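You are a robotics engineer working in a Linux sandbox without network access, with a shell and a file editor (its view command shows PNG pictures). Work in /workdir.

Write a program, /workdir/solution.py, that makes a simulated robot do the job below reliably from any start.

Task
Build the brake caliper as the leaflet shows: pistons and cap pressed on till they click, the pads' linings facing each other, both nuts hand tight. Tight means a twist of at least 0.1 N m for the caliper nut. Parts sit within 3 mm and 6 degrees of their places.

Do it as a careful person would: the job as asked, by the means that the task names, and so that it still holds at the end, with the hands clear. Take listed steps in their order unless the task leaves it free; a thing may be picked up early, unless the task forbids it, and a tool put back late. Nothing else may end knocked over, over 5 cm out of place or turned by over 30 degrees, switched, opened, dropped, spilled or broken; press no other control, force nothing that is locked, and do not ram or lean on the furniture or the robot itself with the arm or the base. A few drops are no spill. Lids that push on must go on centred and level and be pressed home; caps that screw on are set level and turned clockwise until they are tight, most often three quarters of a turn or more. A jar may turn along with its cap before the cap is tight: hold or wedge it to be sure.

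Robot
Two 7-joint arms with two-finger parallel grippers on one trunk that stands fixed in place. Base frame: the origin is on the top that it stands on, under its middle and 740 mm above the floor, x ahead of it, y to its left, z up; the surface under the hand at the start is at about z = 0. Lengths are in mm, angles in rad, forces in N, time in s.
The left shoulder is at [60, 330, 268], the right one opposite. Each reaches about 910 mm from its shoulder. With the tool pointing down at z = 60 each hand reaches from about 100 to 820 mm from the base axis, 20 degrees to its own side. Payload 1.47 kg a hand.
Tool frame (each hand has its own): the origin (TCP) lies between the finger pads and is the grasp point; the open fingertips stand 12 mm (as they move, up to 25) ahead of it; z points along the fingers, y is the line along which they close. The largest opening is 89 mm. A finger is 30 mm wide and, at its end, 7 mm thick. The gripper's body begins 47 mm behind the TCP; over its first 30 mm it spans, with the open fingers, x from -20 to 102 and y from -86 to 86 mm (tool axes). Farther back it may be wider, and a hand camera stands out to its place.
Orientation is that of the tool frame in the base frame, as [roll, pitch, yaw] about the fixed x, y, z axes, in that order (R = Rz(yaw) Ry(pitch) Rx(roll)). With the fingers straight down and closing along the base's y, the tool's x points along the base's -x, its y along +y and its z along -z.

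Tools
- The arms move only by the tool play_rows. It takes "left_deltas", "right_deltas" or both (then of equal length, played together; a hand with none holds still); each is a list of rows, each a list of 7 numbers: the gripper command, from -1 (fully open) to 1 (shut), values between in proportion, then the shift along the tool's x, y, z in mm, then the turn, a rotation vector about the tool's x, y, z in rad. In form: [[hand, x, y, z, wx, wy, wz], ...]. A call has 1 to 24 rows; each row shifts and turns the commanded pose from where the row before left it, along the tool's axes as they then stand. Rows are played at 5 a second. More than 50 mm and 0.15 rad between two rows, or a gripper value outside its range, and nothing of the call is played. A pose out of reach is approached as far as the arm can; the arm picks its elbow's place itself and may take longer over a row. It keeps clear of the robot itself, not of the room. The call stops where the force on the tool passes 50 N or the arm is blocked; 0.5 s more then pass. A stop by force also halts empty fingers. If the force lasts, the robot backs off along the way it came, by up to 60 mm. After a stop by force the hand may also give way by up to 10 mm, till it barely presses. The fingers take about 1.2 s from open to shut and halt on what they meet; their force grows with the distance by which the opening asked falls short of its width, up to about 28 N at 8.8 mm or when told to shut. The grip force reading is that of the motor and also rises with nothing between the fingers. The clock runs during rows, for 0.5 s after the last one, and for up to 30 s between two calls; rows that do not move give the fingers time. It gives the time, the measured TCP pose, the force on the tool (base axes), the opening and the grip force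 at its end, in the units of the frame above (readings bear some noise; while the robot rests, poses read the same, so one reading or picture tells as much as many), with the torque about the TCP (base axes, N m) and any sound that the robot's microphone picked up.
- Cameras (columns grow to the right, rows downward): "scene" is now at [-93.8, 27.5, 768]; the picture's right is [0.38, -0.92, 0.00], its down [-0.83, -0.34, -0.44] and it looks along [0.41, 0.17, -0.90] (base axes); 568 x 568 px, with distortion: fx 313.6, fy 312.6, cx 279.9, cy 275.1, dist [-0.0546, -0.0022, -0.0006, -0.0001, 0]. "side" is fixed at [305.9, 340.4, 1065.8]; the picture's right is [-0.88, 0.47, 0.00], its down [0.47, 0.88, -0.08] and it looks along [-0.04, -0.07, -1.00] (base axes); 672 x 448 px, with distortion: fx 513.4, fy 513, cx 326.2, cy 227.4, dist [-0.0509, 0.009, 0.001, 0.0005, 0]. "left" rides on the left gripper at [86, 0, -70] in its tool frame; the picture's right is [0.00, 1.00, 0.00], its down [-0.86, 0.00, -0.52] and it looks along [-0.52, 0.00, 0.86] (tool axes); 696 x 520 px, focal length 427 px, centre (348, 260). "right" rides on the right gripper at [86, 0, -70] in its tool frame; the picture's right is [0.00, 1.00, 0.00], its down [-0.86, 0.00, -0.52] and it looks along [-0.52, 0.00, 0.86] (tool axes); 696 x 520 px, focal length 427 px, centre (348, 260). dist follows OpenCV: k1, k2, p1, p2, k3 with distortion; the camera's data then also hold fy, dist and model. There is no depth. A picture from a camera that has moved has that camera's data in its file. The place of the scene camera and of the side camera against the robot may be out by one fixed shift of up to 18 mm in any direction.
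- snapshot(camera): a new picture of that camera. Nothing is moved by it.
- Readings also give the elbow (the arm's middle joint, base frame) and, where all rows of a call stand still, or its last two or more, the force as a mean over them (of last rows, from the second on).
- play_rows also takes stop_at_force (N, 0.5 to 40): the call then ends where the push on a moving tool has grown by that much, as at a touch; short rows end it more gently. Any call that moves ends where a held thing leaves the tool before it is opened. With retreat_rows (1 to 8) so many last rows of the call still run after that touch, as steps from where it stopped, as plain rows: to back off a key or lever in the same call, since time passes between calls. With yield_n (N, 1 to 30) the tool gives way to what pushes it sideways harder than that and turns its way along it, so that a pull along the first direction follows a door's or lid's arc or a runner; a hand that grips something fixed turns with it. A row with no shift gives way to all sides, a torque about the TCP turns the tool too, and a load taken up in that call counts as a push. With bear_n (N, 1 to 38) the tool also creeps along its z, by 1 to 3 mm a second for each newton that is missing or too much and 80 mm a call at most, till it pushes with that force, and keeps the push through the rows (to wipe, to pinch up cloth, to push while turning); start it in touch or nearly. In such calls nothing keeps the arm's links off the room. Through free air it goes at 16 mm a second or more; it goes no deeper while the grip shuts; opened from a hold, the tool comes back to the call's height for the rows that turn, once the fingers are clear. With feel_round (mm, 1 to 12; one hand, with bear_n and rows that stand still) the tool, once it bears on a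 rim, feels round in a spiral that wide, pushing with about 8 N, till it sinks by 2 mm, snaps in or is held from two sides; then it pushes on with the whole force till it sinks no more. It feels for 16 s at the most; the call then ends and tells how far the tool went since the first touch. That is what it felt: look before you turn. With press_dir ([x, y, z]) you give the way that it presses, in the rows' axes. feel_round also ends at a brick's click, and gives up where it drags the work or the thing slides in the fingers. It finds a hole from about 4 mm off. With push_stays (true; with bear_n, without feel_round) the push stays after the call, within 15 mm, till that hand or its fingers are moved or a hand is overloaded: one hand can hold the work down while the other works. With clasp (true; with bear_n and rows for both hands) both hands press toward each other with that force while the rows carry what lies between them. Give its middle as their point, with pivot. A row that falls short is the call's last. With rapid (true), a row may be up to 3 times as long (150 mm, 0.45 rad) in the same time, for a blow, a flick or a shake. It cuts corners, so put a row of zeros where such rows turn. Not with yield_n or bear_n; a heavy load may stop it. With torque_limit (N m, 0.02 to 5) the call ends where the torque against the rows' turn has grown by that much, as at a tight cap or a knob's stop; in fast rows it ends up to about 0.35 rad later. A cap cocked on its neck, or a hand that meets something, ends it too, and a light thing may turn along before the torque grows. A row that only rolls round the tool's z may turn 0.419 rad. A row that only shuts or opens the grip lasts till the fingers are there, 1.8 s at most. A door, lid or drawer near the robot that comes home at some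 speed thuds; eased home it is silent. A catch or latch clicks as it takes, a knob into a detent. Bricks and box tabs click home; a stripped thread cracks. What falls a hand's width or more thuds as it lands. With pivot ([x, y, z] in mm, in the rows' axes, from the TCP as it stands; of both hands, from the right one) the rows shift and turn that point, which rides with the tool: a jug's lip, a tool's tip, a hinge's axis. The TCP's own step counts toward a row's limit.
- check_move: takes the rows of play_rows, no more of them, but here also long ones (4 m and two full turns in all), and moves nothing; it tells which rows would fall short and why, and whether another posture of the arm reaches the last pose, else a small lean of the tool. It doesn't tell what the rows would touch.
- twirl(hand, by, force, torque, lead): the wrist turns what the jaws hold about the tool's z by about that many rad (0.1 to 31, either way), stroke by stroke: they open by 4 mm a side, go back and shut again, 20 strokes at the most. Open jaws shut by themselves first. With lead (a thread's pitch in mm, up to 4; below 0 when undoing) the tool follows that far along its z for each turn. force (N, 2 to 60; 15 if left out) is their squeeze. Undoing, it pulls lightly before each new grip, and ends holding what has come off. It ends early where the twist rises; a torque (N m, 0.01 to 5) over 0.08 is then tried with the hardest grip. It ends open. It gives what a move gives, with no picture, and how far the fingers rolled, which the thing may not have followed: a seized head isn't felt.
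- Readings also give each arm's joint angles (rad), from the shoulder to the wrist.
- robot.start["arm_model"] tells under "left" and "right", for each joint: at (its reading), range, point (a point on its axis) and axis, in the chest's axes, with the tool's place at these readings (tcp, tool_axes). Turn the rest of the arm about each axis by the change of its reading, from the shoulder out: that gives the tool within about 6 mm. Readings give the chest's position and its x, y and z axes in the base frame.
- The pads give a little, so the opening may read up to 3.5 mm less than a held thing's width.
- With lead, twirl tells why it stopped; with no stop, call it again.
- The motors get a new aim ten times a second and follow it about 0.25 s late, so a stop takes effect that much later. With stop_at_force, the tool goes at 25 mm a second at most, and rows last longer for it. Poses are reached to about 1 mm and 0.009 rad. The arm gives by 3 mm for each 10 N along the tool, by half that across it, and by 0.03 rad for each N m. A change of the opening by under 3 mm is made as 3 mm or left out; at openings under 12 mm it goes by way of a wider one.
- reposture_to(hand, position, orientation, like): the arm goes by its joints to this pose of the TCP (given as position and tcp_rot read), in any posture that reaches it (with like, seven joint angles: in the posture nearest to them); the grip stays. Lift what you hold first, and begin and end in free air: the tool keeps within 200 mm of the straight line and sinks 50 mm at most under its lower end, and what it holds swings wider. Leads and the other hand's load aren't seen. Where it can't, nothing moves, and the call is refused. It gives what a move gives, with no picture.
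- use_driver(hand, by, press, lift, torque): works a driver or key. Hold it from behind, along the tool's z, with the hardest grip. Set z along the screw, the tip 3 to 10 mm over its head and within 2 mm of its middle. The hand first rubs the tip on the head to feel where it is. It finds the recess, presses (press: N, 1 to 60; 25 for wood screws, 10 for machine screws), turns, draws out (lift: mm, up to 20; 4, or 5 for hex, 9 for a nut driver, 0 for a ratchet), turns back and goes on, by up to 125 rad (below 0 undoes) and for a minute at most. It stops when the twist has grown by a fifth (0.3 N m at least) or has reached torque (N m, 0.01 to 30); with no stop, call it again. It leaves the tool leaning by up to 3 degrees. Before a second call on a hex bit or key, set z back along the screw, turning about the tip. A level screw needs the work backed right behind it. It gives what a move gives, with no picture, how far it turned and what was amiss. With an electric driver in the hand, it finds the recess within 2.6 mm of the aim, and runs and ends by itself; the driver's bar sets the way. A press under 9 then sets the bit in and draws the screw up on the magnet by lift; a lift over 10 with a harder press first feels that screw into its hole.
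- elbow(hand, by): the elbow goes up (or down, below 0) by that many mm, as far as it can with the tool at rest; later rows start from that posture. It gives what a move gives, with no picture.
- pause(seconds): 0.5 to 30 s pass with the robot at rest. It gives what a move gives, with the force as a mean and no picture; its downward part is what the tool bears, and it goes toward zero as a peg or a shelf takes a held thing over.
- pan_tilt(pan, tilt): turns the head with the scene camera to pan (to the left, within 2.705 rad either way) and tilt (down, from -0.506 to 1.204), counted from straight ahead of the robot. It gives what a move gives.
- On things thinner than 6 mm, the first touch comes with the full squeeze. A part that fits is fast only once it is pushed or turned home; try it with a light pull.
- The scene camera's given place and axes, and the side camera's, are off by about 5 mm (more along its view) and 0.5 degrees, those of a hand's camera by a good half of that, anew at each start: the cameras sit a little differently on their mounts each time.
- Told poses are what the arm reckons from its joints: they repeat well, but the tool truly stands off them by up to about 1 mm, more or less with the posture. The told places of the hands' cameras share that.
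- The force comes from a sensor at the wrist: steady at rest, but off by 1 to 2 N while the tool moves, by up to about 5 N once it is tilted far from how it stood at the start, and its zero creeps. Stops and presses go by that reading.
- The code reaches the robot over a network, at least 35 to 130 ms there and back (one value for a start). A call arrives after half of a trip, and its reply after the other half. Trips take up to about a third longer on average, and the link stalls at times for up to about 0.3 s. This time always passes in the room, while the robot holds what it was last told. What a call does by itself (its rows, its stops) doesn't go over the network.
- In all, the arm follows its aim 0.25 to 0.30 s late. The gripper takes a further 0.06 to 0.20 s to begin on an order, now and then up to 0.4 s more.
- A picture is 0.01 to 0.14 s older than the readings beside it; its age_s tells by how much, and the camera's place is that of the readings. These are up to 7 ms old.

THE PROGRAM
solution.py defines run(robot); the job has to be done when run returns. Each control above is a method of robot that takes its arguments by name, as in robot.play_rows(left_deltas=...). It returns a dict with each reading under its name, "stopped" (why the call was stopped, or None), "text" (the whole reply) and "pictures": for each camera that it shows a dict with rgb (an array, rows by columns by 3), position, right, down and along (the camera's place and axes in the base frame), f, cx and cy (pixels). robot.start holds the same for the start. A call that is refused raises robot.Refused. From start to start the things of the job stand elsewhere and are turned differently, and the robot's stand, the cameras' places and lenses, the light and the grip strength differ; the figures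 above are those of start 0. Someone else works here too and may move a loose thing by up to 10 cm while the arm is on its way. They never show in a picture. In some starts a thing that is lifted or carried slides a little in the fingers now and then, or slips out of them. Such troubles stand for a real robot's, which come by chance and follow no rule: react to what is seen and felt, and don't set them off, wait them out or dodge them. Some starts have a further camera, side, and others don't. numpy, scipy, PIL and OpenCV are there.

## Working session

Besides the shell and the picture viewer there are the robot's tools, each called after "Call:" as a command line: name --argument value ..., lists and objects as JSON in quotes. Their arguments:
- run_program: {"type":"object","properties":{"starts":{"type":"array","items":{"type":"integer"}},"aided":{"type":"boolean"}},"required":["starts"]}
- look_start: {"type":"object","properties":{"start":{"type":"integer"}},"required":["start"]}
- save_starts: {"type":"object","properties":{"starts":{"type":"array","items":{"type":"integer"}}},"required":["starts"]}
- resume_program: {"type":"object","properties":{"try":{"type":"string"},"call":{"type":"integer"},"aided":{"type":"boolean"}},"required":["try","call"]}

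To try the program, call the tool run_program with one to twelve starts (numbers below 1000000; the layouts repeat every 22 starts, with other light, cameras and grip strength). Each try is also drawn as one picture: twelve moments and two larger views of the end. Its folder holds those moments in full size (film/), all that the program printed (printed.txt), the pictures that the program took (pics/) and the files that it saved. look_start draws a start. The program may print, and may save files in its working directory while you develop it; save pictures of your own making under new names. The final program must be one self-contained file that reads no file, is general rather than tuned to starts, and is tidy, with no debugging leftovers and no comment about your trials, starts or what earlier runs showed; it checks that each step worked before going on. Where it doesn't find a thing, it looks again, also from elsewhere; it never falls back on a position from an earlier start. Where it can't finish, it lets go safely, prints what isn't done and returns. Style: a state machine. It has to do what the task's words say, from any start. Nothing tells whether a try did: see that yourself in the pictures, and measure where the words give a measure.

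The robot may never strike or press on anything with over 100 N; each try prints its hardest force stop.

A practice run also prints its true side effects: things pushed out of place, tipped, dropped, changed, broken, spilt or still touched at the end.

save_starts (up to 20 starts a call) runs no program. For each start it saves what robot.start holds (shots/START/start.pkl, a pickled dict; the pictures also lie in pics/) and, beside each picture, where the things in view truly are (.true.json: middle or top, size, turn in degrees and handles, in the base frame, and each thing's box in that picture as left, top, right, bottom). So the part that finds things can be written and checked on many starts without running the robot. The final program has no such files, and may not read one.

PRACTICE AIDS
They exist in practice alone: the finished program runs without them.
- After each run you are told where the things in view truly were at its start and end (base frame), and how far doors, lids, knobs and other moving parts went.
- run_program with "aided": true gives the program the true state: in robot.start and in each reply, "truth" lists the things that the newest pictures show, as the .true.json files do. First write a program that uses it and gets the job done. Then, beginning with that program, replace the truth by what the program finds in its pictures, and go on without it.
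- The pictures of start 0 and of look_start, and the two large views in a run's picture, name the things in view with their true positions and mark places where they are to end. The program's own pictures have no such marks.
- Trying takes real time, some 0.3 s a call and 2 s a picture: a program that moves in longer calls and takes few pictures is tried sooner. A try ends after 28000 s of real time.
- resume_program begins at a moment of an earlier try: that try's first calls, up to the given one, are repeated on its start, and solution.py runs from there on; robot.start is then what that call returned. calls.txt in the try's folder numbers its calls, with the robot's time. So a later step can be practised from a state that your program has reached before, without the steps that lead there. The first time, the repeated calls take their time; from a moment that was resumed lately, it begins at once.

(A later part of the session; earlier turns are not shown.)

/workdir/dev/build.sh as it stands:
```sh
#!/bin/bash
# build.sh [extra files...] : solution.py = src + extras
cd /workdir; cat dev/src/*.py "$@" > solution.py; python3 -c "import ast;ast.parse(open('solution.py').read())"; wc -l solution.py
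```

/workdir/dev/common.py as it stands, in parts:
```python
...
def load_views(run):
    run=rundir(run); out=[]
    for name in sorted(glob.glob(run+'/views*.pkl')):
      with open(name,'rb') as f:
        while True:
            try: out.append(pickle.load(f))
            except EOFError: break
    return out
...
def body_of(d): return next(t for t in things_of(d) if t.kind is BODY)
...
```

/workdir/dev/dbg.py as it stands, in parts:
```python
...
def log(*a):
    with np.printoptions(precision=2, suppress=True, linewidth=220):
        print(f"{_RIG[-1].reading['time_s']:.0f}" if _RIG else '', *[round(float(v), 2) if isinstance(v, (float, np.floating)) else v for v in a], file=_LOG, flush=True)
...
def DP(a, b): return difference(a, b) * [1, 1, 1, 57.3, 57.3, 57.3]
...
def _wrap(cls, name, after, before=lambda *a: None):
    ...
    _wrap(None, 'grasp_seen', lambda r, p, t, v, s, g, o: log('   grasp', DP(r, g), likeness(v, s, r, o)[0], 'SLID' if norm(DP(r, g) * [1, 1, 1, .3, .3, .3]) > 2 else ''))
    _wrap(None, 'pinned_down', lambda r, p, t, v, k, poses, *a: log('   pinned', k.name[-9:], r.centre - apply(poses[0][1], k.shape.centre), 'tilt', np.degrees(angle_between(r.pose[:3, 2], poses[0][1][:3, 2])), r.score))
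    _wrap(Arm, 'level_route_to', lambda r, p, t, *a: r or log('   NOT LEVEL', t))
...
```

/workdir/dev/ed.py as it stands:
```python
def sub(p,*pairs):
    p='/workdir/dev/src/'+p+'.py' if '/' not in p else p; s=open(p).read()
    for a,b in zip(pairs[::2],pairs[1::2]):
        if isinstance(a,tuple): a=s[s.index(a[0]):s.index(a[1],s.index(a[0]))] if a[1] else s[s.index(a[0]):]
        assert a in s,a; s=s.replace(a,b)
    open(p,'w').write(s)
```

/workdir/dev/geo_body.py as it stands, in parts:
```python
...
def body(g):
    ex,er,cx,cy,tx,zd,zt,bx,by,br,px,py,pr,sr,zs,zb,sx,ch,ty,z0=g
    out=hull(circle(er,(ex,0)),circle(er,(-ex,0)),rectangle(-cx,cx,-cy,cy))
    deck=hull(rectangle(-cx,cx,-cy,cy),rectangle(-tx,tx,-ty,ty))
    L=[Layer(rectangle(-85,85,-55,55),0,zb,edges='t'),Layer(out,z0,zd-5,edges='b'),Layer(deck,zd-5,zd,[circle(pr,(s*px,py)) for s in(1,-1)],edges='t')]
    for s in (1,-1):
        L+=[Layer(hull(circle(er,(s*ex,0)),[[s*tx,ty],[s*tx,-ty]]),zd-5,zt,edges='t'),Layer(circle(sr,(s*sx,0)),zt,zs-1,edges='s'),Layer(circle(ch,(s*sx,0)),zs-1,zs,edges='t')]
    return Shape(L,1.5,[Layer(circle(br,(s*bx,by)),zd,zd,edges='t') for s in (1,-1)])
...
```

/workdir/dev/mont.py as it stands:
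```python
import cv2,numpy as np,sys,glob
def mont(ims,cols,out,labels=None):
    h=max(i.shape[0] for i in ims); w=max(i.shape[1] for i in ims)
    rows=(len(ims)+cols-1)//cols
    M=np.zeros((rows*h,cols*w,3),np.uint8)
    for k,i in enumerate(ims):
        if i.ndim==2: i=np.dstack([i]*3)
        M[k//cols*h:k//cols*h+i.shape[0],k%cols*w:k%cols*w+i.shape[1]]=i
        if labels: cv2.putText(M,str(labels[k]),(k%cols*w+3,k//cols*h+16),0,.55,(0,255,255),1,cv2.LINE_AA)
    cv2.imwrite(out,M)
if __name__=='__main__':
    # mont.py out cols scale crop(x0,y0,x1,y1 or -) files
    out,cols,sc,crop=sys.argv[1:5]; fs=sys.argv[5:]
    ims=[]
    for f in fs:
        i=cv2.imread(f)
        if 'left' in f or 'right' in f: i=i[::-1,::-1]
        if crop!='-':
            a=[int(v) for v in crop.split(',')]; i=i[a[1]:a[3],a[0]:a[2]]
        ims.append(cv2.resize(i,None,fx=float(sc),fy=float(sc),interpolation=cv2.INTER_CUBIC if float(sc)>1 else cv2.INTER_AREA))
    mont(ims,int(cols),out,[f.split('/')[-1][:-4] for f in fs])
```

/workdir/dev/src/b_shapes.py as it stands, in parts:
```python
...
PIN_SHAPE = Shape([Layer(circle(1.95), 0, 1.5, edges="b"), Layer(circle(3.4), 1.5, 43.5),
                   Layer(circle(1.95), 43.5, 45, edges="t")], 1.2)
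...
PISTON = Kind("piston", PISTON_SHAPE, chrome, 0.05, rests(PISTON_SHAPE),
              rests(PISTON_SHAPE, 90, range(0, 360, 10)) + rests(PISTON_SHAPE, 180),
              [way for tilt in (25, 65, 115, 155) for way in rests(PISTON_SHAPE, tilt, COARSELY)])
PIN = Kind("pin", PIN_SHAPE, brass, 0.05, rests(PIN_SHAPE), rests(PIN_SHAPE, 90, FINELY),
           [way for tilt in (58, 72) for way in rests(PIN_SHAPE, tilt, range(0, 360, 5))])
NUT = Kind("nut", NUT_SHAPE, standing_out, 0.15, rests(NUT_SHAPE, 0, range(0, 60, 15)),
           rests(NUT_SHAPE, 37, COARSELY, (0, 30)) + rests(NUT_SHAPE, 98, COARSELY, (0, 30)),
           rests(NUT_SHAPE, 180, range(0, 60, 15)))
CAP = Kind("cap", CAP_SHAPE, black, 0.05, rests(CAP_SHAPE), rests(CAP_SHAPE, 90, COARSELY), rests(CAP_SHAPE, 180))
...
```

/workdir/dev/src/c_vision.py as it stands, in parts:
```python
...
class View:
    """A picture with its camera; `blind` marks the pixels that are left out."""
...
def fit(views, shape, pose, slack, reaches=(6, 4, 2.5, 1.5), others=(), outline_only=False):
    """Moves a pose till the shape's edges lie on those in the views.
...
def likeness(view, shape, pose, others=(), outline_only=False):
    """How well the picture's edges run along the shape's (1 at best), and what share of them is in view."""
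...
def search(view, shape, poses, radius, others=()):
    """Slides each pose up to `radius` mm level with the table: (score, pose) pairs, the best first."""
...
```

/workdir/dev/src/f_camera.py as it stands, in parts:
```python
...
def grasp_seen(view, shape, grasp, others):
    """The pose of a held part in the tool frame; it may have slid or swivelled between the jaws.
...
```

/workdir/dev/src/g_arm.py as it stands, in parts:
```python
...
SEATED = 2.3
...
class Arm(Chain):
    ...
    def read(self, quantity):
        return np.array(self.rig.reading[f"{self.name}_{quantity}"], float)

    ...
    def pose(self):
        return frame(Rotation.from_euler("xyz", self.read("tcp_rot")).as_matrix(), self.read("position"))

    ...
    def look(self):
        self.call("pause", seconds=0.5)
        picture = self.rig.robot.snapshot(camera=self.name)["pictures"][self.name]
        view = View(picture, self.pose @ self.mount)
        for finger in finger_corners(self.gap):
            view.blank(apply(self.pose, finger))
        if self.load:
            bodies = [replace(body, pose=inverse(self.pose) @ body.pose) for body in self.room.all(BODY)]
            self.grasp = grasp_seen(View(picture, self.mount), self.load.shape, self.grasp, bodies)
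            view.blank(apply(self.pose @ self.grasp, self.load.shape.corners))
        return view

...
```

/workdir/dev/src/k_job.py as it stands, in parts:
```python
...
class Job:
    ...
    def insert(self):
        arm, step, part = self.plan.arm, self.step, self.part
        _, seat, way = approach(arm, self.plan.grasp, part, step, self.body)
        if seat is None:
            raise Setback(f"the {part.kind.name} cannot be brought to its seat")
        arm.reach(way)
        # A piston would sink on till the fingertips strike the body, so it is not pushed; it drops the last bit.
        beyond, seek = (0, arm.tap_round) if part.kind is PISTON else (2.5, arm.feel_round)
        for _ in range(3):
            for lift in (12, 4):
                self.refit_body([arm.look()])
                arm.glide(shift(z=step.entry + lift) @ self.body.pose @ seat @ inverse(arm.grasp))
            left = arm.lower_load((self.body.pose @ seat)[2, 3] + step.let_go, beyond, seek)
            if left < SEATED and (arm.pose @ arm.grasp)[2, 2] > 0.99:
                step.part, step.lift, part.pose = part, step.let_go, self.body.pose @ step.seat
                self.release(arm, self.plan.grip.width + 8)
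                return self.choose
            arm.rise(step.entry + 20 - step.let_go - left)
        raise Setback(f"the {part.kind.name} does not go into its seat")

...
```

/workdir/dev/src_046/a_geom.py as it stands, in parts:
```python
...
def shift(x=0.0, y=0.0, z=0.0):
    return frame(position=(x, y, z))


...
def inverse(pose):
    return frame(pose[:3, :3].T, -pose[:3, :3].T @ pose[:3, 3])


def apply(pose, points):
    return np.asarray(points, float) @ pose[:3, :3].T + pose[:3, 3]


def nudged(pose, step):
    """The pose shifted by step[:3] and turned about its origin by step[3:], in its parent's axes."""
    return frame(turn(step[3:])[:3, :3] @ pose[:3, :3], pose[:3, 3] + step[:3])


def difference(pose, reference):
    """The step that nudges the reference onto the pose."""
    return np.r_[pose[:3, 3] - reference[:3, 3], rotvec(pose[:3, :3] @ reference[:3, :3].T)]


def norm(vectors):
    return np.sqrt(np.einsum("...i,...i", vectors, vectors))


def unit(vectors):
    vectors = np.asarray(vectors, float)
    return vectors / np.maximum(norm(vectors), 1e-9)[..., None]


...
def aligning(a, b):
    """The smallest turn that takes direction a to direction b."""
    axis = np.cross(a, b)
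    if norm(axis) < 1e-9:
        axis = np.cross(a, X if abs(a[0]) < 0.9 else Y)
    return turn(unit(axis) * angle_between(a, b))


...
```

```bash
cd /workdir; python3 - <<'E'
import glob,re,numpy as np
def vec(l): return np.array(list(map(float,re.search(r'\[(.*?)\]',l)[1].split())))
for f in sorted(glob.glob('runs/0[234]*/log.txt')):
    if int(f[5:8])<29: continue
    L=open(f).read().split('\n'); cur=None
    for l in L:
        if '== pick' in l:
            m=re.search(r'== pick (.*?) cpu',l); ln=re.search(r'lean (\S+)',l); cur=(m[1], ln and ln[1])
        if 'SLID' in l and cur:
            v=vec(l)
            if np.linalg.norm(v[:3])>3.5: print(f[5:17],cur,v.round(1), l.split()[-2])
E
```

```text
029_start278 ('pin', '10.04') [-0.  -0.  -3.7 -0.  -5.4  0. ] 0.65
030_start304 ('piston', '20.11') [-3.   0.   5.  -0.  -0.6  0.1] 0.77
030_start307 ('lining up', '0.31') [ 2.8 -0.   3.8 -1.   0.6 -0.1] 0.66
030_start309 ('piston', '4.82') [ 3.  -0.1 -2.6 -0.5  1.9  0.2] 0.84
030_start309 ('piston', '4.82') [ 0.  -0.   3.6  0.1 -0.2 -0.1] 0.82
030_start309 ('piston', '10.08') [-0.   0.   6.7  0.2  9.  -0. ] 0.59
030_start316 ('piston', '29.79') [-3.   0.   4.   0.1 -1.  -0.3] 0.75
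030_start316 ('piston', '25.82') [-3.   0.   7.  -0.   9.6  0.1] 0.86
031_start303 ('nut', '44.81') [-0.   0.  -4.2  0.1  6.3  0.1] 0.69
031_start304 ('lining up', '0.12') [-0.8 -0.1  4.8  1.2 -1.3  0.3] 0.66
031_start333 ('piston', '30.02') [-1.6 -0.1  3.8 -0.   0.3  0. ] 0.86
031_start338 ('piston', '0.15') [-1.2 -0.   6.   0.1 -2.1 -0.1] 0.83
031_start343 ('uter half', '11.03') [-0.3 -0.1  5.   0.1 -0.4  0.6] 0.66
031_start351 ('pin', '28.34') [-3.  -0.2  5.4  0.1 -1.1 -0.2] 0.68
033_start360 ('piston', '19.82') [ 1.9  0.  -4.  -0.4 -0.8  0.5] 0.81
033_start360 ('lining up', '0.15') [-0.8 -0.2  4.8  2.2 -0.5 -0.4] 0.62
033_start363 ('lining up', '0.15') [-0.5 -0.2  5.   1.5 -1.4  0.1] 0.64
037_start403 ('lining up', '0.24') [-0.  -0.8  3.8 -0.6  0.1  0.2] 0.67
037_start403 ('lining up', '0.12') [-0.4  0.2  3.8 -1.8 -0.1  0.3] 0.6
037_start406 ('lining up', '0.09') [ 0.7  0.1  4.7 -1.2 -0.   0.2] 0.61
037_start409 ('ning down', '24.0') [-0.6 -0.   4.4  0.6  0.7 -0.1] 0.55
037_start410 ('lining up', '0.09') [-0.   0.   4.3 -0.6 -0.3  0.2] 0.56
037_start411 ('uter half', '0.24') [ 0.1 -0.   6.8  0.1 -0.4  0.5] 0.74
041_start419 ('lining up', '0.21') [-0.8  0.   6.3  0.2 -0.1  0. ] 0.64
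041_start421 ('piston', '30.02') [ 3.  -0.   4.6 -0.  -6.8  0. ] 0.78
041_start422 ('ning down', '0.24') [-3.3  0.   1.3 -1.1 -0.2  0.7] 0.69
042_start412 ('piston', '43.91') [-3.4  0.   3.9 -0.   0.8  0.1] 0.82
042_start430 ('nut', '10.2') [ 0.   0.   6.3 -0.   7.7  0.2] 0.42
042_start432 ('piston', '0.12') [ 0.2  0.   4.  -0.   0.2 -0.1] 0.9
042_start432 ('cap', '44.98') [ 0.   0.1 12.   0.1  0.6 -0.4] 0.64
043_start412 ('ning down', '18.28') [ 3.5  0.   2.6  0.1  0.9 -0.3] 0.74
045_start414 ('uter half', '9.66') [-0.2 -0.   5.2 -0.  -0.   0.5] 0.73
```

```bash
cd /workdir/dev; cat > t.py <<'E'
from common import *
import re
def vec(l): return np.array(list(map(float,re.search(r'\[(.*?)\]',l)[1].split())))
def gs2(view,shape,grasp,others,down,s,sp):
    def merit(pose): return likeness(view, shape, pose, others)[0] - 0.01*norm(difference(pose, grasp)[:3])
    starts=[shift(*down*z)@grasp for z in np.arange(-9,14,1.5)]
    return max((fit([view],shape,p,[s,.15,s,.01,sp,.02],others=others) for p in [grasp,*sorted(starts,key=merit)[-4:]]),key=merit)
for name,shape,h in (('pin',PIN_SHAPE,38),('nut',NUT.shape,0),('cap',CAP.shape,0)):
  rows=[]
  for f in sorted(glob.glob('/workdir/runs/0[34]*/log.txt')):
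    if int(f[14:17]) not in (37,41,42,43): continue
    L=open(f).read().split('\n'); V=None
    for i,l in enumerate(L):
        if '== insert '+name in l:
            j=max(k for k in range(i) if '== pick '+name in L[k]); seg=L[j+1:i]; lean=float(re.search(r'lean (\S+)',L[j])[1])
            V=V or load_views(os.path.dirname(f))
            gs=[x for x in seg if ' grasp [' in x]
            if len(gs)!=2 or lean>40: continue
            ns=[int(x) for x in re.findall(r'v(\d+) ',' '.join(seg))[-2:]]; T=V[ns[1]]['tool']
            r=vec([x for x in seg if 'release' in x][-1]); hx=unit(T[:3,0]*[1,1,0])
            g0=nudged(V[ns[0]]['grasp'],-vec(gs[0])/[1,1,1,57.3,57.3,57.3]); gold=V[ns[1]]['grasp']
            R=(aligning((T@gold)[:3,2],Z)@T)[:3,:3] if h else T[:3,:3]
            row=[int(f.split('start')[1].split('/')[0]),lean*np.sign(-T[2,0]),hx@r[:3]]
            for var in (None,(.5,.002),(1,.002),(1.5,.002)):
                g=g0
                for n in ns if var else []:
                    d=V[n]; v=View(dict(d,rgb=cv2.imdecode(d['png'],1)),inverse(d['tool'])@d['pose']); bb=body_of(d)
                    g=gs2(v,shape,g,[replace(bb,pose=inverse(d['tool'])@bb.pose)],-d['tool'][2,:3],*var)
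                row.append(hx@(r[:3]+R@(apply(g,(0,0,h))-gold[:3,3])))
            row.append((R@(apply(g,(0,0,h))-apply(gold,(0,0,h))))[2]+r[2])
            rows.append(row)
  rows=np.array(rows); rows=rows[rows[:,1].argsort()]; print(name,len(rows),'start lean old none .5 1 1.5 z')
  with np.printoptions(precision=1): print(rows[abs(rows[:,2:]).max(1)>1.6])
  print('rms',np.sqrt((rows[:,2:]**2).mean(0)))
E
time python3 t.py
```

```text
pin 56 start lean old none .5 1 1.5 z
[[432.   -9.7   0.1   0.5   1.2   1.3   1.3   1.8]
 [435.   -9.7  -0.3  -0.3   0.   -0.4   0.5   2.2]
 [411.   17.6   4.6   0.1  -0.1  -1.3  -2.4  -1.5]
 [411.   19.4   4.5   0.6   0.4   0.2  -2.2  -3.5]
 [419.   20.    2.8   1.7   1.1  -0.1  -0.2  -0.4]
 [434.   29.8   0.4  -0.9  -0.9  -2.5  -3.3  -0.3]
 [434.   29.9   3.4   2.3   2.3   1.3  -0.5  -0.7]
 [401.   30.   -6.2  -1.2  -0.8  -0.1   2.3   2.4]
 [420.   30.    2.9   2.9   2.7   1.6   1.3  -0.7]
 [412.   30.8   2.6   2.6   2.3   1.4   0.9   0.2]]
rms [1.55 0.83 0.81 0.79 0.96 0.87]
nut 54 start lean old none .5 1 1.5 z
[[400.  -38.1   0.6   0.7   1.1   0.7  -2.3   5.9]
 [410.  -36.5  -0.5  -0.6  -0.4  -0.6  -1.7   6.3]
 [432.  -36.   -0.3  -0.3   0.2   1.1   1.    8.3]
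 [416.  -19.9   0.1  -0.    0.1  -0.   -0.2   7.2]
 [403.  -19.8  -0.5  -0.4  -1.2  -1.6  -1.4   5.3]
 [413.   -0.2   0.4   0.4  -0.1  -0.9  -1.6   5.8]
 [406.   -0.2   0.3   0.3  -0.6  -1.6  -2.1   5.5]
 [415.   -0.2   0.4   0.4   0.5   0.    0.4   7.9]
 [414.   -0.2  -0.3  -0.3  -1.   -1.1  -1.3   5.8]
 [411.   -0.2  -0.4  -0.4  -2.   -2.2  -1.4   5.8]
 [416.   -0.1   0.2   0.2   0.3   0.4   0.1   7.9]
 [408.   -0.1  -1.4  -1.4  -2.9  -2.6  -3.2   5. ]
 [426.   -0.1  -0.   -0.   -0.4  -0.5  -0.4   7.6]
 [413.   -0.1  -0.3  -0.2   0.5  -0.8  -0.9   5.8]
 [400.   -0.1   1.2   1.1  -0.5  -0.3  -1.6   6.1]
 [405.   -0.1  -0.1  -0.1  -0.7  -0.5  -0.2   8. ]
 [421.   -0.1   0.    0.1  -0.2  -1.1  -1.4   6.8]
 [432.   -0.1   0.3   0.3  -0.4  -0.3  -1.3   6.1]
 [409.   -0.1   0.5   0.5   0.1  -1.5  -1.6   5.6]
 [406.   -0.1  -0.3  -0.3  -0.8  -0.9  -1.4   5.9]
 [411.   -0.    0.5   0.6  -0.3  -0.4  -0.4   5.9]
 [418.   -0.   -0.5  -0.5   0.   -1.3  -2.2   6. ]
 [422.   -0.    0.6   0.6  -0.   -1.   -1.8   5.7]
 [404.    0.    0.    0.1  -0.1  -0.5  -0.6   7.5]
 [422.    0.    0.8   0.8  -0.9  -0.5  -1.4   6.2]
 [417.    0.1   0.5   0.5  -0.8  -0.5  -0.3   7.1]
 [410.    0.1   0.    0.1  -1.4  -1.   -1.1   6.5]
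 [409.    0.1   0.9   0.9   1.    0.4  -0.    7.7]
 [420.    0.1   0.2   0.3  -0.6   0.1  -2.4   6. ]
 [402.    0.1   0.2   0.2  -1.4  -1.3  -2.2   7.1]
 [420.    0.1   0.3   0.2   1.2   0.6   1.    8.8]
 [419.    0.1   0.5   0.5  -0.5  -2.1  -2.5   5.3]
 [436.    0.1   0.4   0.4  -0.7  -0.6  -1.6   5.6]
 [412.    0.1  -0.1  -0.1  -1.4  -1.   -1.5   5.5]
 [418.    0.1   0.3   0.3  -0.5  -0.5  -0.9   6.8]
 [408.    0.2  -0.8  -0.8  -1.9  -2.1  -3.    4.8]
 [421.    0.2   0.7   0.7  -1.1  -1.1  -1.7   6.4]
 [405.    0.2  -0.6  -0.6  -1.4  -1.5  -1.2   6.8]
 [402.    0.2  -0.   -0.1  -1.9  -2.9  -3.    5.5]
 [415.    0.2   0.4   0.4   0.6   0.7  -1.1   6.4]
 [401.    9.8   1.1   1.    0.6   1.1   1.2   8.3]
 [407.    9.9   0.4   0.4   0.5   0.   -1.8   6.6]
 [414.    9.9   0.4   0.2  -0.9  -1.2  -1.7   6.1]
 [412.    9.9  -0.8  -0.9  -2.   -1.9  -1.7   6.7]
 [419.   10.    0.   -0.1  -0.2  -0.    0.8   8.3]
 [417.   10.1   0.3   0.2  -0.6  -0.4  -2.    6. ]
 [430.   10.1   0.2   0.1   0.1   0.4   0.4   8.2]
 [404.   16.9   0.2   0.3   0.1  -2.2  -2.9   6.7]
 [430.   19.9   0.   -0.1  -0.7  -2.   -2.4   6.3]
 [403.   20.1   1.    1.1   0.8  -0.4  -1.5   7. ]
 [407.   20.1   1.3   1.4   1.6   1.9   2.    8.3]
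 [401.   20.1   0.3   0.2   0.3   0.3  -0.2   7.9]
 [426.   23.1   0.3   0.2  -0.    0.4   1.4   8.3]
 [436.   30.2  -0.4   0.2  -0.2  -1.   -1.6   6. ]]
rms [0.55 0.55 0.97 1.19 1.63 6.69]
cap 26 start lean old none .5 1 1.5 z
[[407.  -10.   -0.9  -0.9  -1.3  -2.2  -1.5  -1.2]
 [405.   -9.9  -1.6  -1.5  -1.8  -2.3  -1.8  -0.5]
 [416.   -0.1   2.4   2.4   2.    1.6   0.9  -1.2]
 [430.   -0.1   2.6   2.8   2.3   2.2   1.9  -2.7]
 [418.    0.2  -0.3  -0.3  -1.5  -1.7  -1.5   0. ]
 [417.    0.2   0.2   0.3  -0.6  -1.2  -1.6  -0.9]
 [412.    0.2  -0.2  -0.2  -1.   -1.2  -1.8  -0.3]
 [400.   10.   -1.8  -1.6  -2.1  -2.5  -2.3  -1.1]
 [422.   10.    0.7   0.6   0.2  -0.2  -0.7  -2.6]
 [426.   10.   -0.8  -0.7  -0.9  -1.7  -2.2  -7.9]
 [436.   19.9   3.    3.4   3.    2.5   1.    0.9]
 [414.   20.   -0.4   0.1  -0.8  -1.1  -2.4  -0.4]
 [421.   29.9   1.1   0.9   0.4  -0.2  -1.8   1.8]]
rms [1.13 1.18 1.17 1.33 1.32 1.91]
real	1m26.341s
user	1m22.040s
sys	0m2.014s
```

```bash
cd /workdir; python3 - <<'E'
import glob,re,os,numpy as np
for f in sorted(glob.glob('runs/0[34]*/log.txt')):
    if int(f[5:8]) not in (37,41,42,43): continue
    L=open(f).read().split('\n'); T=open(os.path.dirname(f)+'/trace.txt').read().split('\n')
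    tt=lambda l: float(re.sub(r'v\d+ ','',l).split()[0])
    for i,l in enumerate(L):
        if '== insert pin' in l:
            j=max(k for k in range(i) if '== pick pin' in L[k]); a,b=tt(L[j]),tt(l)
            seg=[x for x in T if x and a<float(x.split()[0])<b and ('stop_at' in x or 'feel' in x)]
            P=[np.array(eval(re.search(r'\} (\[.*?\]) F',x)[1])) for x in seg]
            F=[np.array(eval(re.search(r' F (\[.*?\])',x)[1])) for x in seg]
            if any('feel' in x for x in seg) or 'TOUCH' not in seg[-1]:
                print(f[5:17],re.search(r'lean (\S+)',L[j])[1],' | '.join(('feel' if 'feel' in x else 'T' if 'TOUCH' in x else '-')+str((p-P[-1]).round(1))+f'F{np.linalg.norm(ff[:2]):.0f},{ff[2]:.0f}' for x,p,ff in zip(seg,P,F)))
E
```

```text
037_start401 20.23 T[-0.6 -1.4 17.5]F1,1 | feel[0. 0. 0.]F1,1
037_start401 29.97 T[ 5.5 -3.7 15.7]F1,1 | feel[ 2.3 -2.   7.7]F1,1 | T[ 2.3 -2.   7.7]F1,1 | feel[ 0.9 -1.3  1. ]F1,0 | T[ 0.9 -1.4  0.9]F1,1 | feel[0. 0. 0.]F1,1
037_start403 10.2 T[-0.1 -0.1 16.7]F1,0 | feel[0. 0. 0.]F1,1
037_start404 10.03 T[-0.4  1.9 16.7]F0,-0 | feel[0. 0. 0.]F1,0
037_start405 9.69 -[0. 0. 0.]F0,3
037_start409 10.32 -[0. 0. 0.]F0,1
037_start409 9.92 -[0. 0. 0.]F1,2
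037_start410 10.03 T[ 0.1  1.6 17.1]F1,-0 | feel[0. 0. 0.]F1,0
037_start411 19.37 T[-0.9  6.5 22.4]F1,1 | feel[-3.3  8.4 14.3]F0,1 | T[-3.3  8.4 14.4]F0,1 | feel[-0.5  2.3  6.3]F1,-1 | T[-0.4  2.2  5.8]F1,0 | feel[0. 0. 0.]F1,1
037_start411 17.62 T[ 1.   5.4 18.7]F1,1 | feel[-0.3  2.   0.5]F0,2 | T[-0.1  1.9  0.5]F1,1 | feel[0. 0. 0.]F1,1
041_start413 9.8 T[-1.5  0.9 17.2]F0,0 | feel[0. 0. 0.]F0,0
041_start415 10.09 T[ 0.  -0.8 16.9]F0,-0 | feel[0. 0. 0.]F2,0
041_start416 10.11 -[0. 0. 0.]F1,2
041_start417 20.0 T[-0.5  0.7 17.9]F0,0 | feel[0. 0. 0.]F11,8
041_start418 20.0 T[ 1.2  0.2 17.9]F1,-0 | feel[0. 0. 0.]F0,0
041_start419 20.0 T[-0.8 -1.2 16.3]F0,-0 | feel[0. 0. 0.]F1,0 | T[0. 0. 0.]F0,0
041_start419 20.0 T[-0.4 -3.1 17.6]F1,0 | feel[-0.2  0.1  0.1]F1,0 | T[0. 0. 0.]F0,0
041_start420 30.02 T[ 3.3  2.4 19. ]F1,1 | feel[0. 0. 0.]F1,2
041_start421 9.97 T[-1.3  0.1 16.6]F0,-0 | feel[0. 0. 0.]F1,0
041_start426 9.69 T[-1.   2.  16.6]F1,0 | feel[0. 0. 0.]F1,1
042_start430 44.98 T[-0.7  1.7 19.3]F1,2 | feel[0. 0. 0.]F1,13
042_start434 29.91 T[ 0.7  3.6 19. ]F1,0 | feel[0. 0. 0.]F1,0
043_start412 30.77 T[ 1.6  2.1 16.9]F0,0 | feel[0. 0. 0.]F2,1
043_start433 19.71 T[ 0.  -0.5 18. ]F1,1 | feel[0. 0. 0.]F3,4
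043_start434 29.79 T[ 0.9  2.3 17.4]F3,0 | feel[0.  0.1 0. ]F2,1 | T[0. 0. 0.]F1,0
043_start436 9.8 -[0. 0. 0.]F1,2
043_start436 45.09 T[-1.7  0.7 21.6]F0,1 | feel[0. 0. 0.]F0,0
```

```bash
cd /workdir/dev; python3 - <<'E'
from ed import sub
s=open('src/f_camera.py').read()
s+='''

def pin_grasp_seen(view, grasp, down, others):
    """The pose of a held pin in the tool frame; it is too slim to show a swivel, but may have slid downward."""
    def merit(pose):
        return likeness(view, PIN_SHAPE, pose, others)[0] - 0.01 * norm(difference(pose, grasp)[:3])

    def fitted(pose):
        return fit([view], PIN_SHAPE, pose, [0.7, 0.15, 0.7, 0.01, 0.002, 0.02], others=others)

    starts = [shift(*down * depth) @ grasp for depth in np.arange(-9, 14, 1.5)]
    return max(map(fitted, [grasp, *sorted(starts, key=merit)[-4:]]), key=merit)
'''
open('src/f_camera.py','w').write(s)
sub('g_arm','''            self.grasp = grasp_seen(View(picture, self.mount), self.load.shape, self.grasp, bodies)
''','''            if self.load.kind is PIN:
                self.grasp = pin_grasp_seen(View(picture, self.mount), self.grasp, -self.pose[2, :3], bodies)
            else:
                self.grasp = grasp_seen(View(picture, self.mount), self.load.shape, self.grasp, bodies)
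''')
sub('k_job','''        # A piston would sink on till the fingertips strike the body, so it is not pushed; it drops the last bit.
        beyond, seek = (0, arm.tap_round) if part.kind is PISTON else (2.5, arm.feel_round)
''','''        # A piston would sink on till the fingertips strike the body, so it is not pushed; it drops the last bit.
        # A pin has to meet the bottom of its hole.
        beyond, deepest = {PISTON: (0, np.inf), PIN: (5, 4)}.get(part.kind, (2.5, np.inf))
        seek = arm.tap_round if part.kind is PISTON else arm.feel_round
''','''            if left < SEATED and (arm.pose @ arm.grasp)[2, 2] > 0.99:
''','''            off_seat = inverse(self.body.pose @ seat) @ arm.pose @ arm.grasp
            if -deepest < left < SEATED and off_seat[2, 2] > 0.99 and norm(off_seat[:2, 3]) < 6:
''')
E
cat > exp_pins.py <<'E'

_steps = leaflet_steps
def leaflet_steps(): return _steps()[2:4]
E
./build.sh /workdir/dev/dbg.py /workdir/dev/exp_pins.py; grep -n "PIN_SHAPE" src/*.py | head
```

```text
2252 solution.py
src/b_shapes.py:47:PIN_SHAPE = Shape([Layer(circle(1.95), 0, 1.5, edges="b"), Layer(circle(3.4), 1.5, 43.5),
src/b_shapes.py:153:PIN = Kind("pin", PIN_SHAPE, brass, 0.05, rests(PIN_SHAPE), rests(PIN_SHAPE, 90, FINELY),
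src/b_shapes.py:154:           [way for tilt in (58, 72) for way in rests(PIN_SHAPE, tilt, range(0, 360, 5))])
src/f_camera.py:63:        return likeness(view, PIN_SHAPE, pose, others)[0] - 0.01 * norm(difference(pose, grasp)[:3])
src/f_camera.py:66:        return fit([view], PIN_SHAPE, pose, [0.7, 0.15, 0.7, 0.01, 0.002, 0.02], others=others)
```

```bash
cd /workdir/dev; python3 - <<'E'
from ed import sub
sub('/workdir/dev/dbg.py',"""    _wrap(None, 'pinned_down',""","""    _wrap(None, 'pin_grasp_seen', lambda r, p, t, v, g, d, o: log('   grasp', DP(r, g), likeness(v, PIN_SHAPE, r, o)[0], 'SLID' if norm(DP(r, g) * [1, 1, 1, .3, .3, .3]) > 2 else ''))
    _wrap(None, 'pinned_down',""")
E
./build.sh /workdir/dev/dbg.py /workdir/dev/exp_pins.py
```

```text
2253 solution.py
```

Call:
run_program --starts '[450,401,411,420,419,426]' --aided true

```text
start 450: the program ran to its end; ended at 337 s after 187 calls; force stops 0; side effects: none; picture: runs/047_start450/film.png
truly, at the start (base frame, mm): caliper body middle [146.0, 178.0, 60.0], turned 3.0 degrees; pad pin middle [175.0, 390.0, 32.0], turned -90.0 degrees; brake pad middle [271.0, 490.0, 23.0], turned -90.0 degrees; brake pad middle [271.0, 380.0, 23.0], turned 90.0 degrees; outer caliper half middle [284.0, 27.0, 36.0], turned 55.0 degrees; brake piston middle [175.0, 510.0, 20.0], turned -90.0 degrees; caliper nut middle [194.0, -105.0, 15.0], turned -40.0 degrees; brake piston middle [175.0, 447.0, 20.0], turned -90.0 degrees; caliper nut middle [136.0, -102.0, 8.0], turned -85.0 degrees; bleed nipple cap middle [150.0, -12.0, 16.0], turned -142.0 degrees; orange t-shirt middle [467.0, -48.0, 44.0], its own corners (two of the hem, then the upper outer ends) [[373.0, -56.0, 4.0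], [477.0, -29.0, 2.0], [386.0, -177.0, 12.0], [398.0, 12.0, 1.0]], the middle of its top edge [577.0, -80.0, 5.0], 12% lying open; caliper parts board middle [229.0, -6.0, 9.0], turned -82.0 degrees; brake caliper leaflet middle [468.0, 316.0, 133.0], turned -90.0 degrees
truly, at the end (base frame, mm): caliper body middle [146.0, 178.0, 60.0], turned 3.0 degrees; pad pin middle [119.0, 197.0, 61.0], turned 169.0 degrees; brake pad middle [271.0, 490.0, 23.0], turned -90.0 degrees; pad pin middle [171.0, 200.0, 61.0], turned -138.0 degrees; brake pad middle [271.0, 380.0, 23.0], turned 90.0 degrees; outer caliper half middle [284.0, 27.0, 36.0], turned 55.0 degrees; brake piston middle [175.0, 510.0, 20.0], turned -90.0 degrees; caliper nut middle [194.0, -105.0, 15.0], turned -40.0 degrees; brake piston middle [175.0, 447.0, 20.0], turned -90.0 degrees; caliper nut middle [136.0, -102.0, 8.0], turned -85.0 degrees; bleed nipple cap middle [150.0, -12.0, 16.0], turned -142.0 degrees; orange t-shirt middle [467.0, -48.0, 44.0], its own corners (two of the hem, then the upper outer ends) [[373.0, -56.0, 4.0], [477.0, -29.0, 2.0], [386.0, -177.0, 12.0], [398.0, 12.0, 1.0]], the middle of its top edge [577.0, -80.0, 5.0], 12% lying open
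Setback: the pin is not where it was
The caliper is built.

start 401: the program ran to its end; ended at 239 s after 127 calls; force stops 0; side effects: none; picture: runs/047_start401/film.png
truly, at the start (base frame, mm): caliper body middle [191.0, 202.0, 60.0], turned -77.0 degrees; pad pin middle [175.0, 390.0, 32.0], turned -90.0 degrees; brake pad middle [271.0, 490.0, 23.0], turned -90.0 degrees; pad pin middle [175.0, 350.0, 32.0], turned -90.0 degrees; brake pad middle [271.0, 380.0, 23.0], turned 90.0 degrees; outer caliper half middle [266.0, 26.0, 35.0], turned -179.0 degrees; brake piston middle [175.0, 510.0, 20.0], turned -90.0 degrees; caliper nut middle [156.0, -16.0, 15.0], turned 63.0 degrees; brake piston middle [208.0, 462.0, 20.0], turned -167.0 degrees; caliper nut middle [126.0, -91.0, 6.0], turned -92.0 degrees; bleed nipple cap middle [217.0, -55.0, 16.0], turned -31.0 degrees; orange t-shirt middle [467.0, -47.0, 44.0], its own corners (two of the hem, then the upper outer ends) [[373.0, -56.0, 4.0], [477.0, -28.0, 2.0], [386.0, -176.0, 12.0], [398.0, 12.0, 1.0]], the middle of its top edge [577.0, -80.0, 5.0], 12% lying open; caliper parts board middle [225.0, -15.0, 9.0], turned -90.0 degrees; brake caliper leaflet middle [464.0, 373.0, 133.0], turned -99.0 degrees; brake pad board middle [225.0, 435.0, 12.0], turned -90.0 degrees
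truly, at the end (base frame, mm): caliper body middle [191.0, 202.0, 60.0], turned -77.0 degrees; pad pin middle [217.0, 181.0, 61.0], turned 141.0 degrees; brake pad middle [271.0, 490.0, 23.0], turned -90.0 degrees; pad pin middle [206.0, 232.0, 61.0], turned -67.0 degrees; brake pad middle [271.0, 380.0, 23.0], turned 90.0 degrees; outer caliper half middle [266.0, 26.0, 35.0], turned -179.0 degrees; brake piston middle [175.0, 510.0, 20.0], turned -90.0 degrees; caliper nut middle [156.0, -16.0, 15.0], turned 63.0 degrees; brake piston middle [208.0, 462.0, 20.0], turned -167.0 degrees; caliper nut middle [126.0, -91.0, 6.0], turned -92.0 degrees; bleed nipple cap middle [217.0, -55.0, 16.0], turned -31.0 degrees; orange t-shirt middle [467.0, -47.0, 44.0], its own corners (two of the hem, then the upper outer ends) [[373.0, -56.0, 4.0], [477.0, -28.0, 2.0], [386.0, -176.0, 12.0], [398.0, 12.0, 1.0]], the middle of its top edge [577.0, -80.0, 5.0], 12% lying open
The caliper is built.

start 411: the program ran to its end; ended at 270 s after 138 calls; force stops 0; side effects: none; picture: runs/047_start411/film.png
truly, at the start (base frame, mm): caliper body middle [255.0, 225.0, 60.0], turned -180.0 degrees; pad pin middle [175.0, 379.0, 32.0], turned -91.0 degrees; brake pad middle [273.0, 477.0, 23.0], turned -91.0 degrees; pad pin middle [174.0, 339.0, 32.0], turned -91.0 degrees; brake pad middle [271.0, 367.0, 23.0], turned 89.0 degrees; outer caliper half middle [254.0, 23.0, 36.0], turned -103.0 degrees; brake piston middle [177.0, 498.0, 20.0], turned -91.0 degrees; caliper nut middle [186.0, -117.0, 6.0], turned 102.0 degrees; brake piston middle [176.0, 436.0, 20.0], turned -91.0 degrees; caliper nut middle [131.0, -119.0, 6.0], turned -74.0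 degrees; bleed nipple cap middle [186.0, 21.0, 16.0], turned -131.0 degrees; orange t-shirt middle [467.0, -48.0, 44.0], its own corners (two of the hem, then the upper outer ends) [[373.0, -56.0, 4.0], [477.0, -29.0, 2.0], [386.0, -177.0, 12.0], [398.0, 12.0, 1.0]], the middle of its top edge [577.0, -80.0, 5.0], 12% lying open; brake caliper leaflet middle [508.0, 287.0, 133.0], turned -90.0 degrees; caliper parts board middle [215.0, 32.0, 9.0], turned -103.0 degrees
truly, at the end (base frame, mm): caliper body middle [255.0, 225.0, 60.0], turned -180.0 degrees; pad pin middle [229.0, 204.0, 61.0], turned -147.0 degrees; brake pad middle [273.0, 477.0, 23.0], turned -91.0 degrees; pad pin middle [281.0, 205.0, 61.0], turned -177.0 degrees; brake pad middle [271.0, 367.0, 23.0], turned 89.0 degrees; outer caliper half middle [254.0, 23.0, 36.0], turned -103.0 degrees; brake piston middle [177.0, 498.0, 20.0], turned -91.0 degrees; caliper nut middle [186.0, -117.0, 6.0], turned 102.0 degrees; brake piston middle [176.0, 436.0, 20.0], turned -91.0 degrees; caliper nut middle [131.0, -119.0, 6.0], turned -74.0 degrees; bleed nipple cap middle [186.0, 21.0, 16.0], turned -131.0 degrees; orange t-shirt middle [467.0, -48.0, 44.0], its own corners (two of the hem, then the upper outer ends) [[373.0, -56.0, 4.0], [477.0, -29.0, 2.0], [386.0, -177.0, 12.0], [398.0, 12.0, 1.0]], the middle of its top edge [577.0, -80.0, 5.0], 12% lying open
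The caliper is built.

start 420: the program ran to its end; ended at 293 s after 152 calls; force stops 0; side effects: none; picture: runs/047_start420/film.png
truly, at the start (base frame, mm): caliper body middle [219.0, 175.0, 60.0], turned 3.0 degrees; pad pin middle [175.0, 390.0, 32.0], turned -90.0 degrees; brake pad middle [271.0, 490.0, 23.0], turned -90.0 degrees; pad pin middle [175.0, 350.0, 32.0], turned -90.0 degrees; brake pad middle [271.0, 380.0, 23.0], turned 90.0 degrees; outer caliper half middle [144.0, -98.0, 27.0], turned 138.0 degrees; brake piston middle [215.0, 481.0, 20.0], turned 3.0 degrees; caliper nut middle [325.0, -2.0, 6.0], turned -113.0 degrees; brake piston middle [211.0, 386.0, 20.0], turned -103.0 degrees; caliper nut middle [213.0, 60.0, 15.0], turned -139.0 degrees; bleed nipple cap middle [188.0, -9.0, 16.0], turned 85.0 degrees; orange t-shirt middle [467.0, -48.0, 44.0], its own corners (two of the hem, then the upper outer ends) [[373.0, -56.0, 4.0], [477.0, -29.0, 2.0], [386.0, -177.0, 12.0], [398.0, 12.0, 1.0]], the middle of its top edge [577.0, -80.0, 5.0], 12% lying open; brake caliper leaflet middle [472.0, 314.0, 133.0], turned -100.0 degrees; caliper parts board middle [225.0, -15.0, 9.0], turned -90.0 degrees
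truly, at the end (base frame, mm): caliper body middle [219.0, 175.0, 60.0], turned 3.0 degrees; pad pin middle [245.0, 197.0, 61.0], turned -142.0 degrees; brake pad middle [271.0, 490.0, 23.0], turned -90.0 degrees; pad pin middle [193.0, 195.0, 61.0], turned 123.0 degrees; brake pad middle [271.0, 380.0, 23.0], turned 90.0 degrees; outer caliper half middle [144.0, -98.0, 27.0], turned 138.0 degrees; brake piston middle [215.0, 481.0, 20.0], turned 3.0 degrees; caliper nut middle [325.0, -2.0, 6.0], turned -113.0 degrees; brake piston middle [211.0, 386.0, 20.0], turned -103.0 degrees; caliper nut middle [213.0, 60.0, 15.0], turned -139.0 degrees; bleed nipple cap middle [188.0, -9.0, 16.0], turned 85.0 degrees; orange t-shirt middle [467.0, -48.0, 44.0], its own corners (two of the hem, then the upper outer ends) [[373.0, -56.0, 4.0], [477.0, -29.0, 2.0], [386.0, -177.0, 12.0], [398.0, 12.0, 1.0]], the middle of its top edge [577.0, -80.0, 5.0], 12% lying open
The caliper is built.

start 419: the program ran to its end; ended at 245 s after 133 calls; force stops 0; side effects: none; picture: runs/047_start419/film.png
truly, at the start (base frame, mm): caliper body middle [212.0, 222.0, 60.0], turned -178.0 degrees; pad pin middle [178.0, 402.0, 32.0], turned -91.0 degrees; brake pad middle [276.0, 500.0, 23.0], turned -91.0 degrees; pad pin middle [177.0, 362.0, 32.0], turned -91.0 degrees; brake pad middle [274.0, 390.0, 23.0], turned 89.0 degrees; outer caliper half middle [323.0, 61.0, 24.0], turned -82.0 degrees; brake piston middle [180.0, 522.0, 20.0], turned -91.0 degrees; caliper nut middle [164.0, 2.0, 15.0], turned 85.0 degrees; brake piston middle [179.0, 459.0, 20.0], turned -91.0 degrees; caliper nut middle [224.0, -62.0, 15.0], turned -141.0 degrees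; bleed nipple cap middle [203.0, 11.0, 16.0], turned 91.0 degrees; orange t-shirt middle [467.0, -48.0, 44.0], its own corners (two of the hem, then the upper outer ends) [[373.0, -56.0, 4.0], [477.0, -29.0, 2.0], [386.0, -177.0, 12.0], [398.0, 12.0, 1.0]], the middle of its top edge [577.0, -80.0, 5.0], 12% lying open; brake caliper leaflet middle [503.0, 342.0, 133.0], turned -91.0 degrees; caliper parts board middle [222.0, -4.0, 9.0], turned -87.0 degrees; brake pad board middle [229.0, 446.0, 12.0], turned -91.0 degrees
truly, at the end (base frame, mm): caliper body middle [212.0, 222.0, 60.0], turned -178.0 degrees; pad pin middle [187.0, 201.0, 61.0], turned -163.0 degrees; brake pad middle [276.0, 500.0, 23.0], turned -91.0 degrees; pad pin middle [239.0, 203.0, 61.0], turned -34.0 degrees; brake pad middle [274.0, 390.0, 23.0], turned 89.0 degrees; outer caliper half middle [323.0, 61.0, 24.0], turned -82.0 degrees; brake piston middle [180.0, 522.0, 20.0], turned -91.0 degrees; caliper nut middle [164.0, 2.0, 15.0], turned 85.0 degrees; brake piston middle [179.0, 459.0, 20.0], turned -91.0 degrees; caliper nut middle [224.0, -62.0, 15.0], turned -141.0 degrees; bleed nipple cap middle [203.0, 11.0, 16.0], turned 91.0 degrees; orange t-shirt middle [467.0, -48.0, 44.0], its own corners (two of the hem, then the upper outer ends) [[373.0, -56.0, 4.0], [477.0, -29.0, 2.0], [386.0, -177.0, 12.0], [398.0, 12.0, 1.0]], the middle of its top edge [577.0, -80.0, 5.0], 12% lying open
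The caliper is built.

start 426: the program ran to its end; ended at 242 s after 140 calls; force stops 0; side effects: none; picture: runs/047_start426/film.png
truly, at the start (base frame, mm): caliper body middle [260.0, 29.0, 60.0], turned -4.0 degrees; brake pad middle [271.0, 290.0, 23.0], turned -90.0 degrees; brake pad middle [271.0, 180.0, 23.0], turned 90.0 degrees; outer caliper half middle [215.0, -250.0, 31.0], turned 97.0 degrees; brake piston middle [175.0, 310.0, 20.0], turned -90.0 degrees; caliper nut middle [192.0, -131.0, 15.0], turned -172.0 degrees; brake piston middle [175.0, 247.0, 20.0], turned -90.0 degrees; caliper nut middle [138.0, -220.0, 10.0], turned 178.0 degrees; bleed nipple cap middle [130.0, -185.0, 7.0], turned 177.0 degrees; brake caliper leaflet middle [484.0, 144.0, 133.0], turned -90.0 degrees; brake pad board middle [225.0, 235.0, 12.0], turned -90.0 degrees; orange t-shirt middle [467.0, -248.0, 44.0], its own corners (two of the hem, then the upper outer ends) [[373.0, -256.0, 4.0], [477.0, -229.0, 2.0], [386.0, -377.0, 12.0], [398.0, -188.0, 1.0]], the middle of its top edge [577.0, -280.0, 5.0], 12% lying open; caliper parts board middle [235.0, -218.0, 9.0], turned -89.0 degrees
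truly, at the end (base frame, mm): caliper body middle [260.0, 29.0, 60.0], turned -4.0 degrees; pad pin middle [235.0, 51.0, 61.0], turned -83.0 degrees; brake pad middle [271.0, 290.0, 23.0], turned -90.0 degrees; pad pin middle [288.0, 47.0, 61.0], turned -98.0 degrees; brake pad middle [271.0, 180.0, 23.0], turned 90.0 degrees; outer caliper half middle [215.0, -250.0, 31.0], turned 97.0 degrees; brake piston middle [175.0, 310.0, 20.0], turned -90.0 degrees; caliper nut middle [192.0, -131.0, 15.0], turned -172.0 degrees; brake piston middle [175.0, 247.0, 20.0], turned -90.0 degrees; caliper nut middle [138.0, -220.0, 10.0], turned 178.0 degrees; bleed nipple cap middle [130.0, -185.0, 7.0], turned 177.0 degrees; orange t-shirt middle [467.0, -248.0, 44.0], its own corners (two of the hem, then the upper outer ends) [[373.0, -256.0, 4.0], [477.0, -229.0, 2.0], [386.0, -377.0, 12.0], [398.0, -188.0, 1.0]], the middle of its top edge [577.0, -280.0, 5.0], 12% lying open; caliper parts board middle [235.0, -218.0, 9.0], turned -89.0 degrees
The caliper is built.
```

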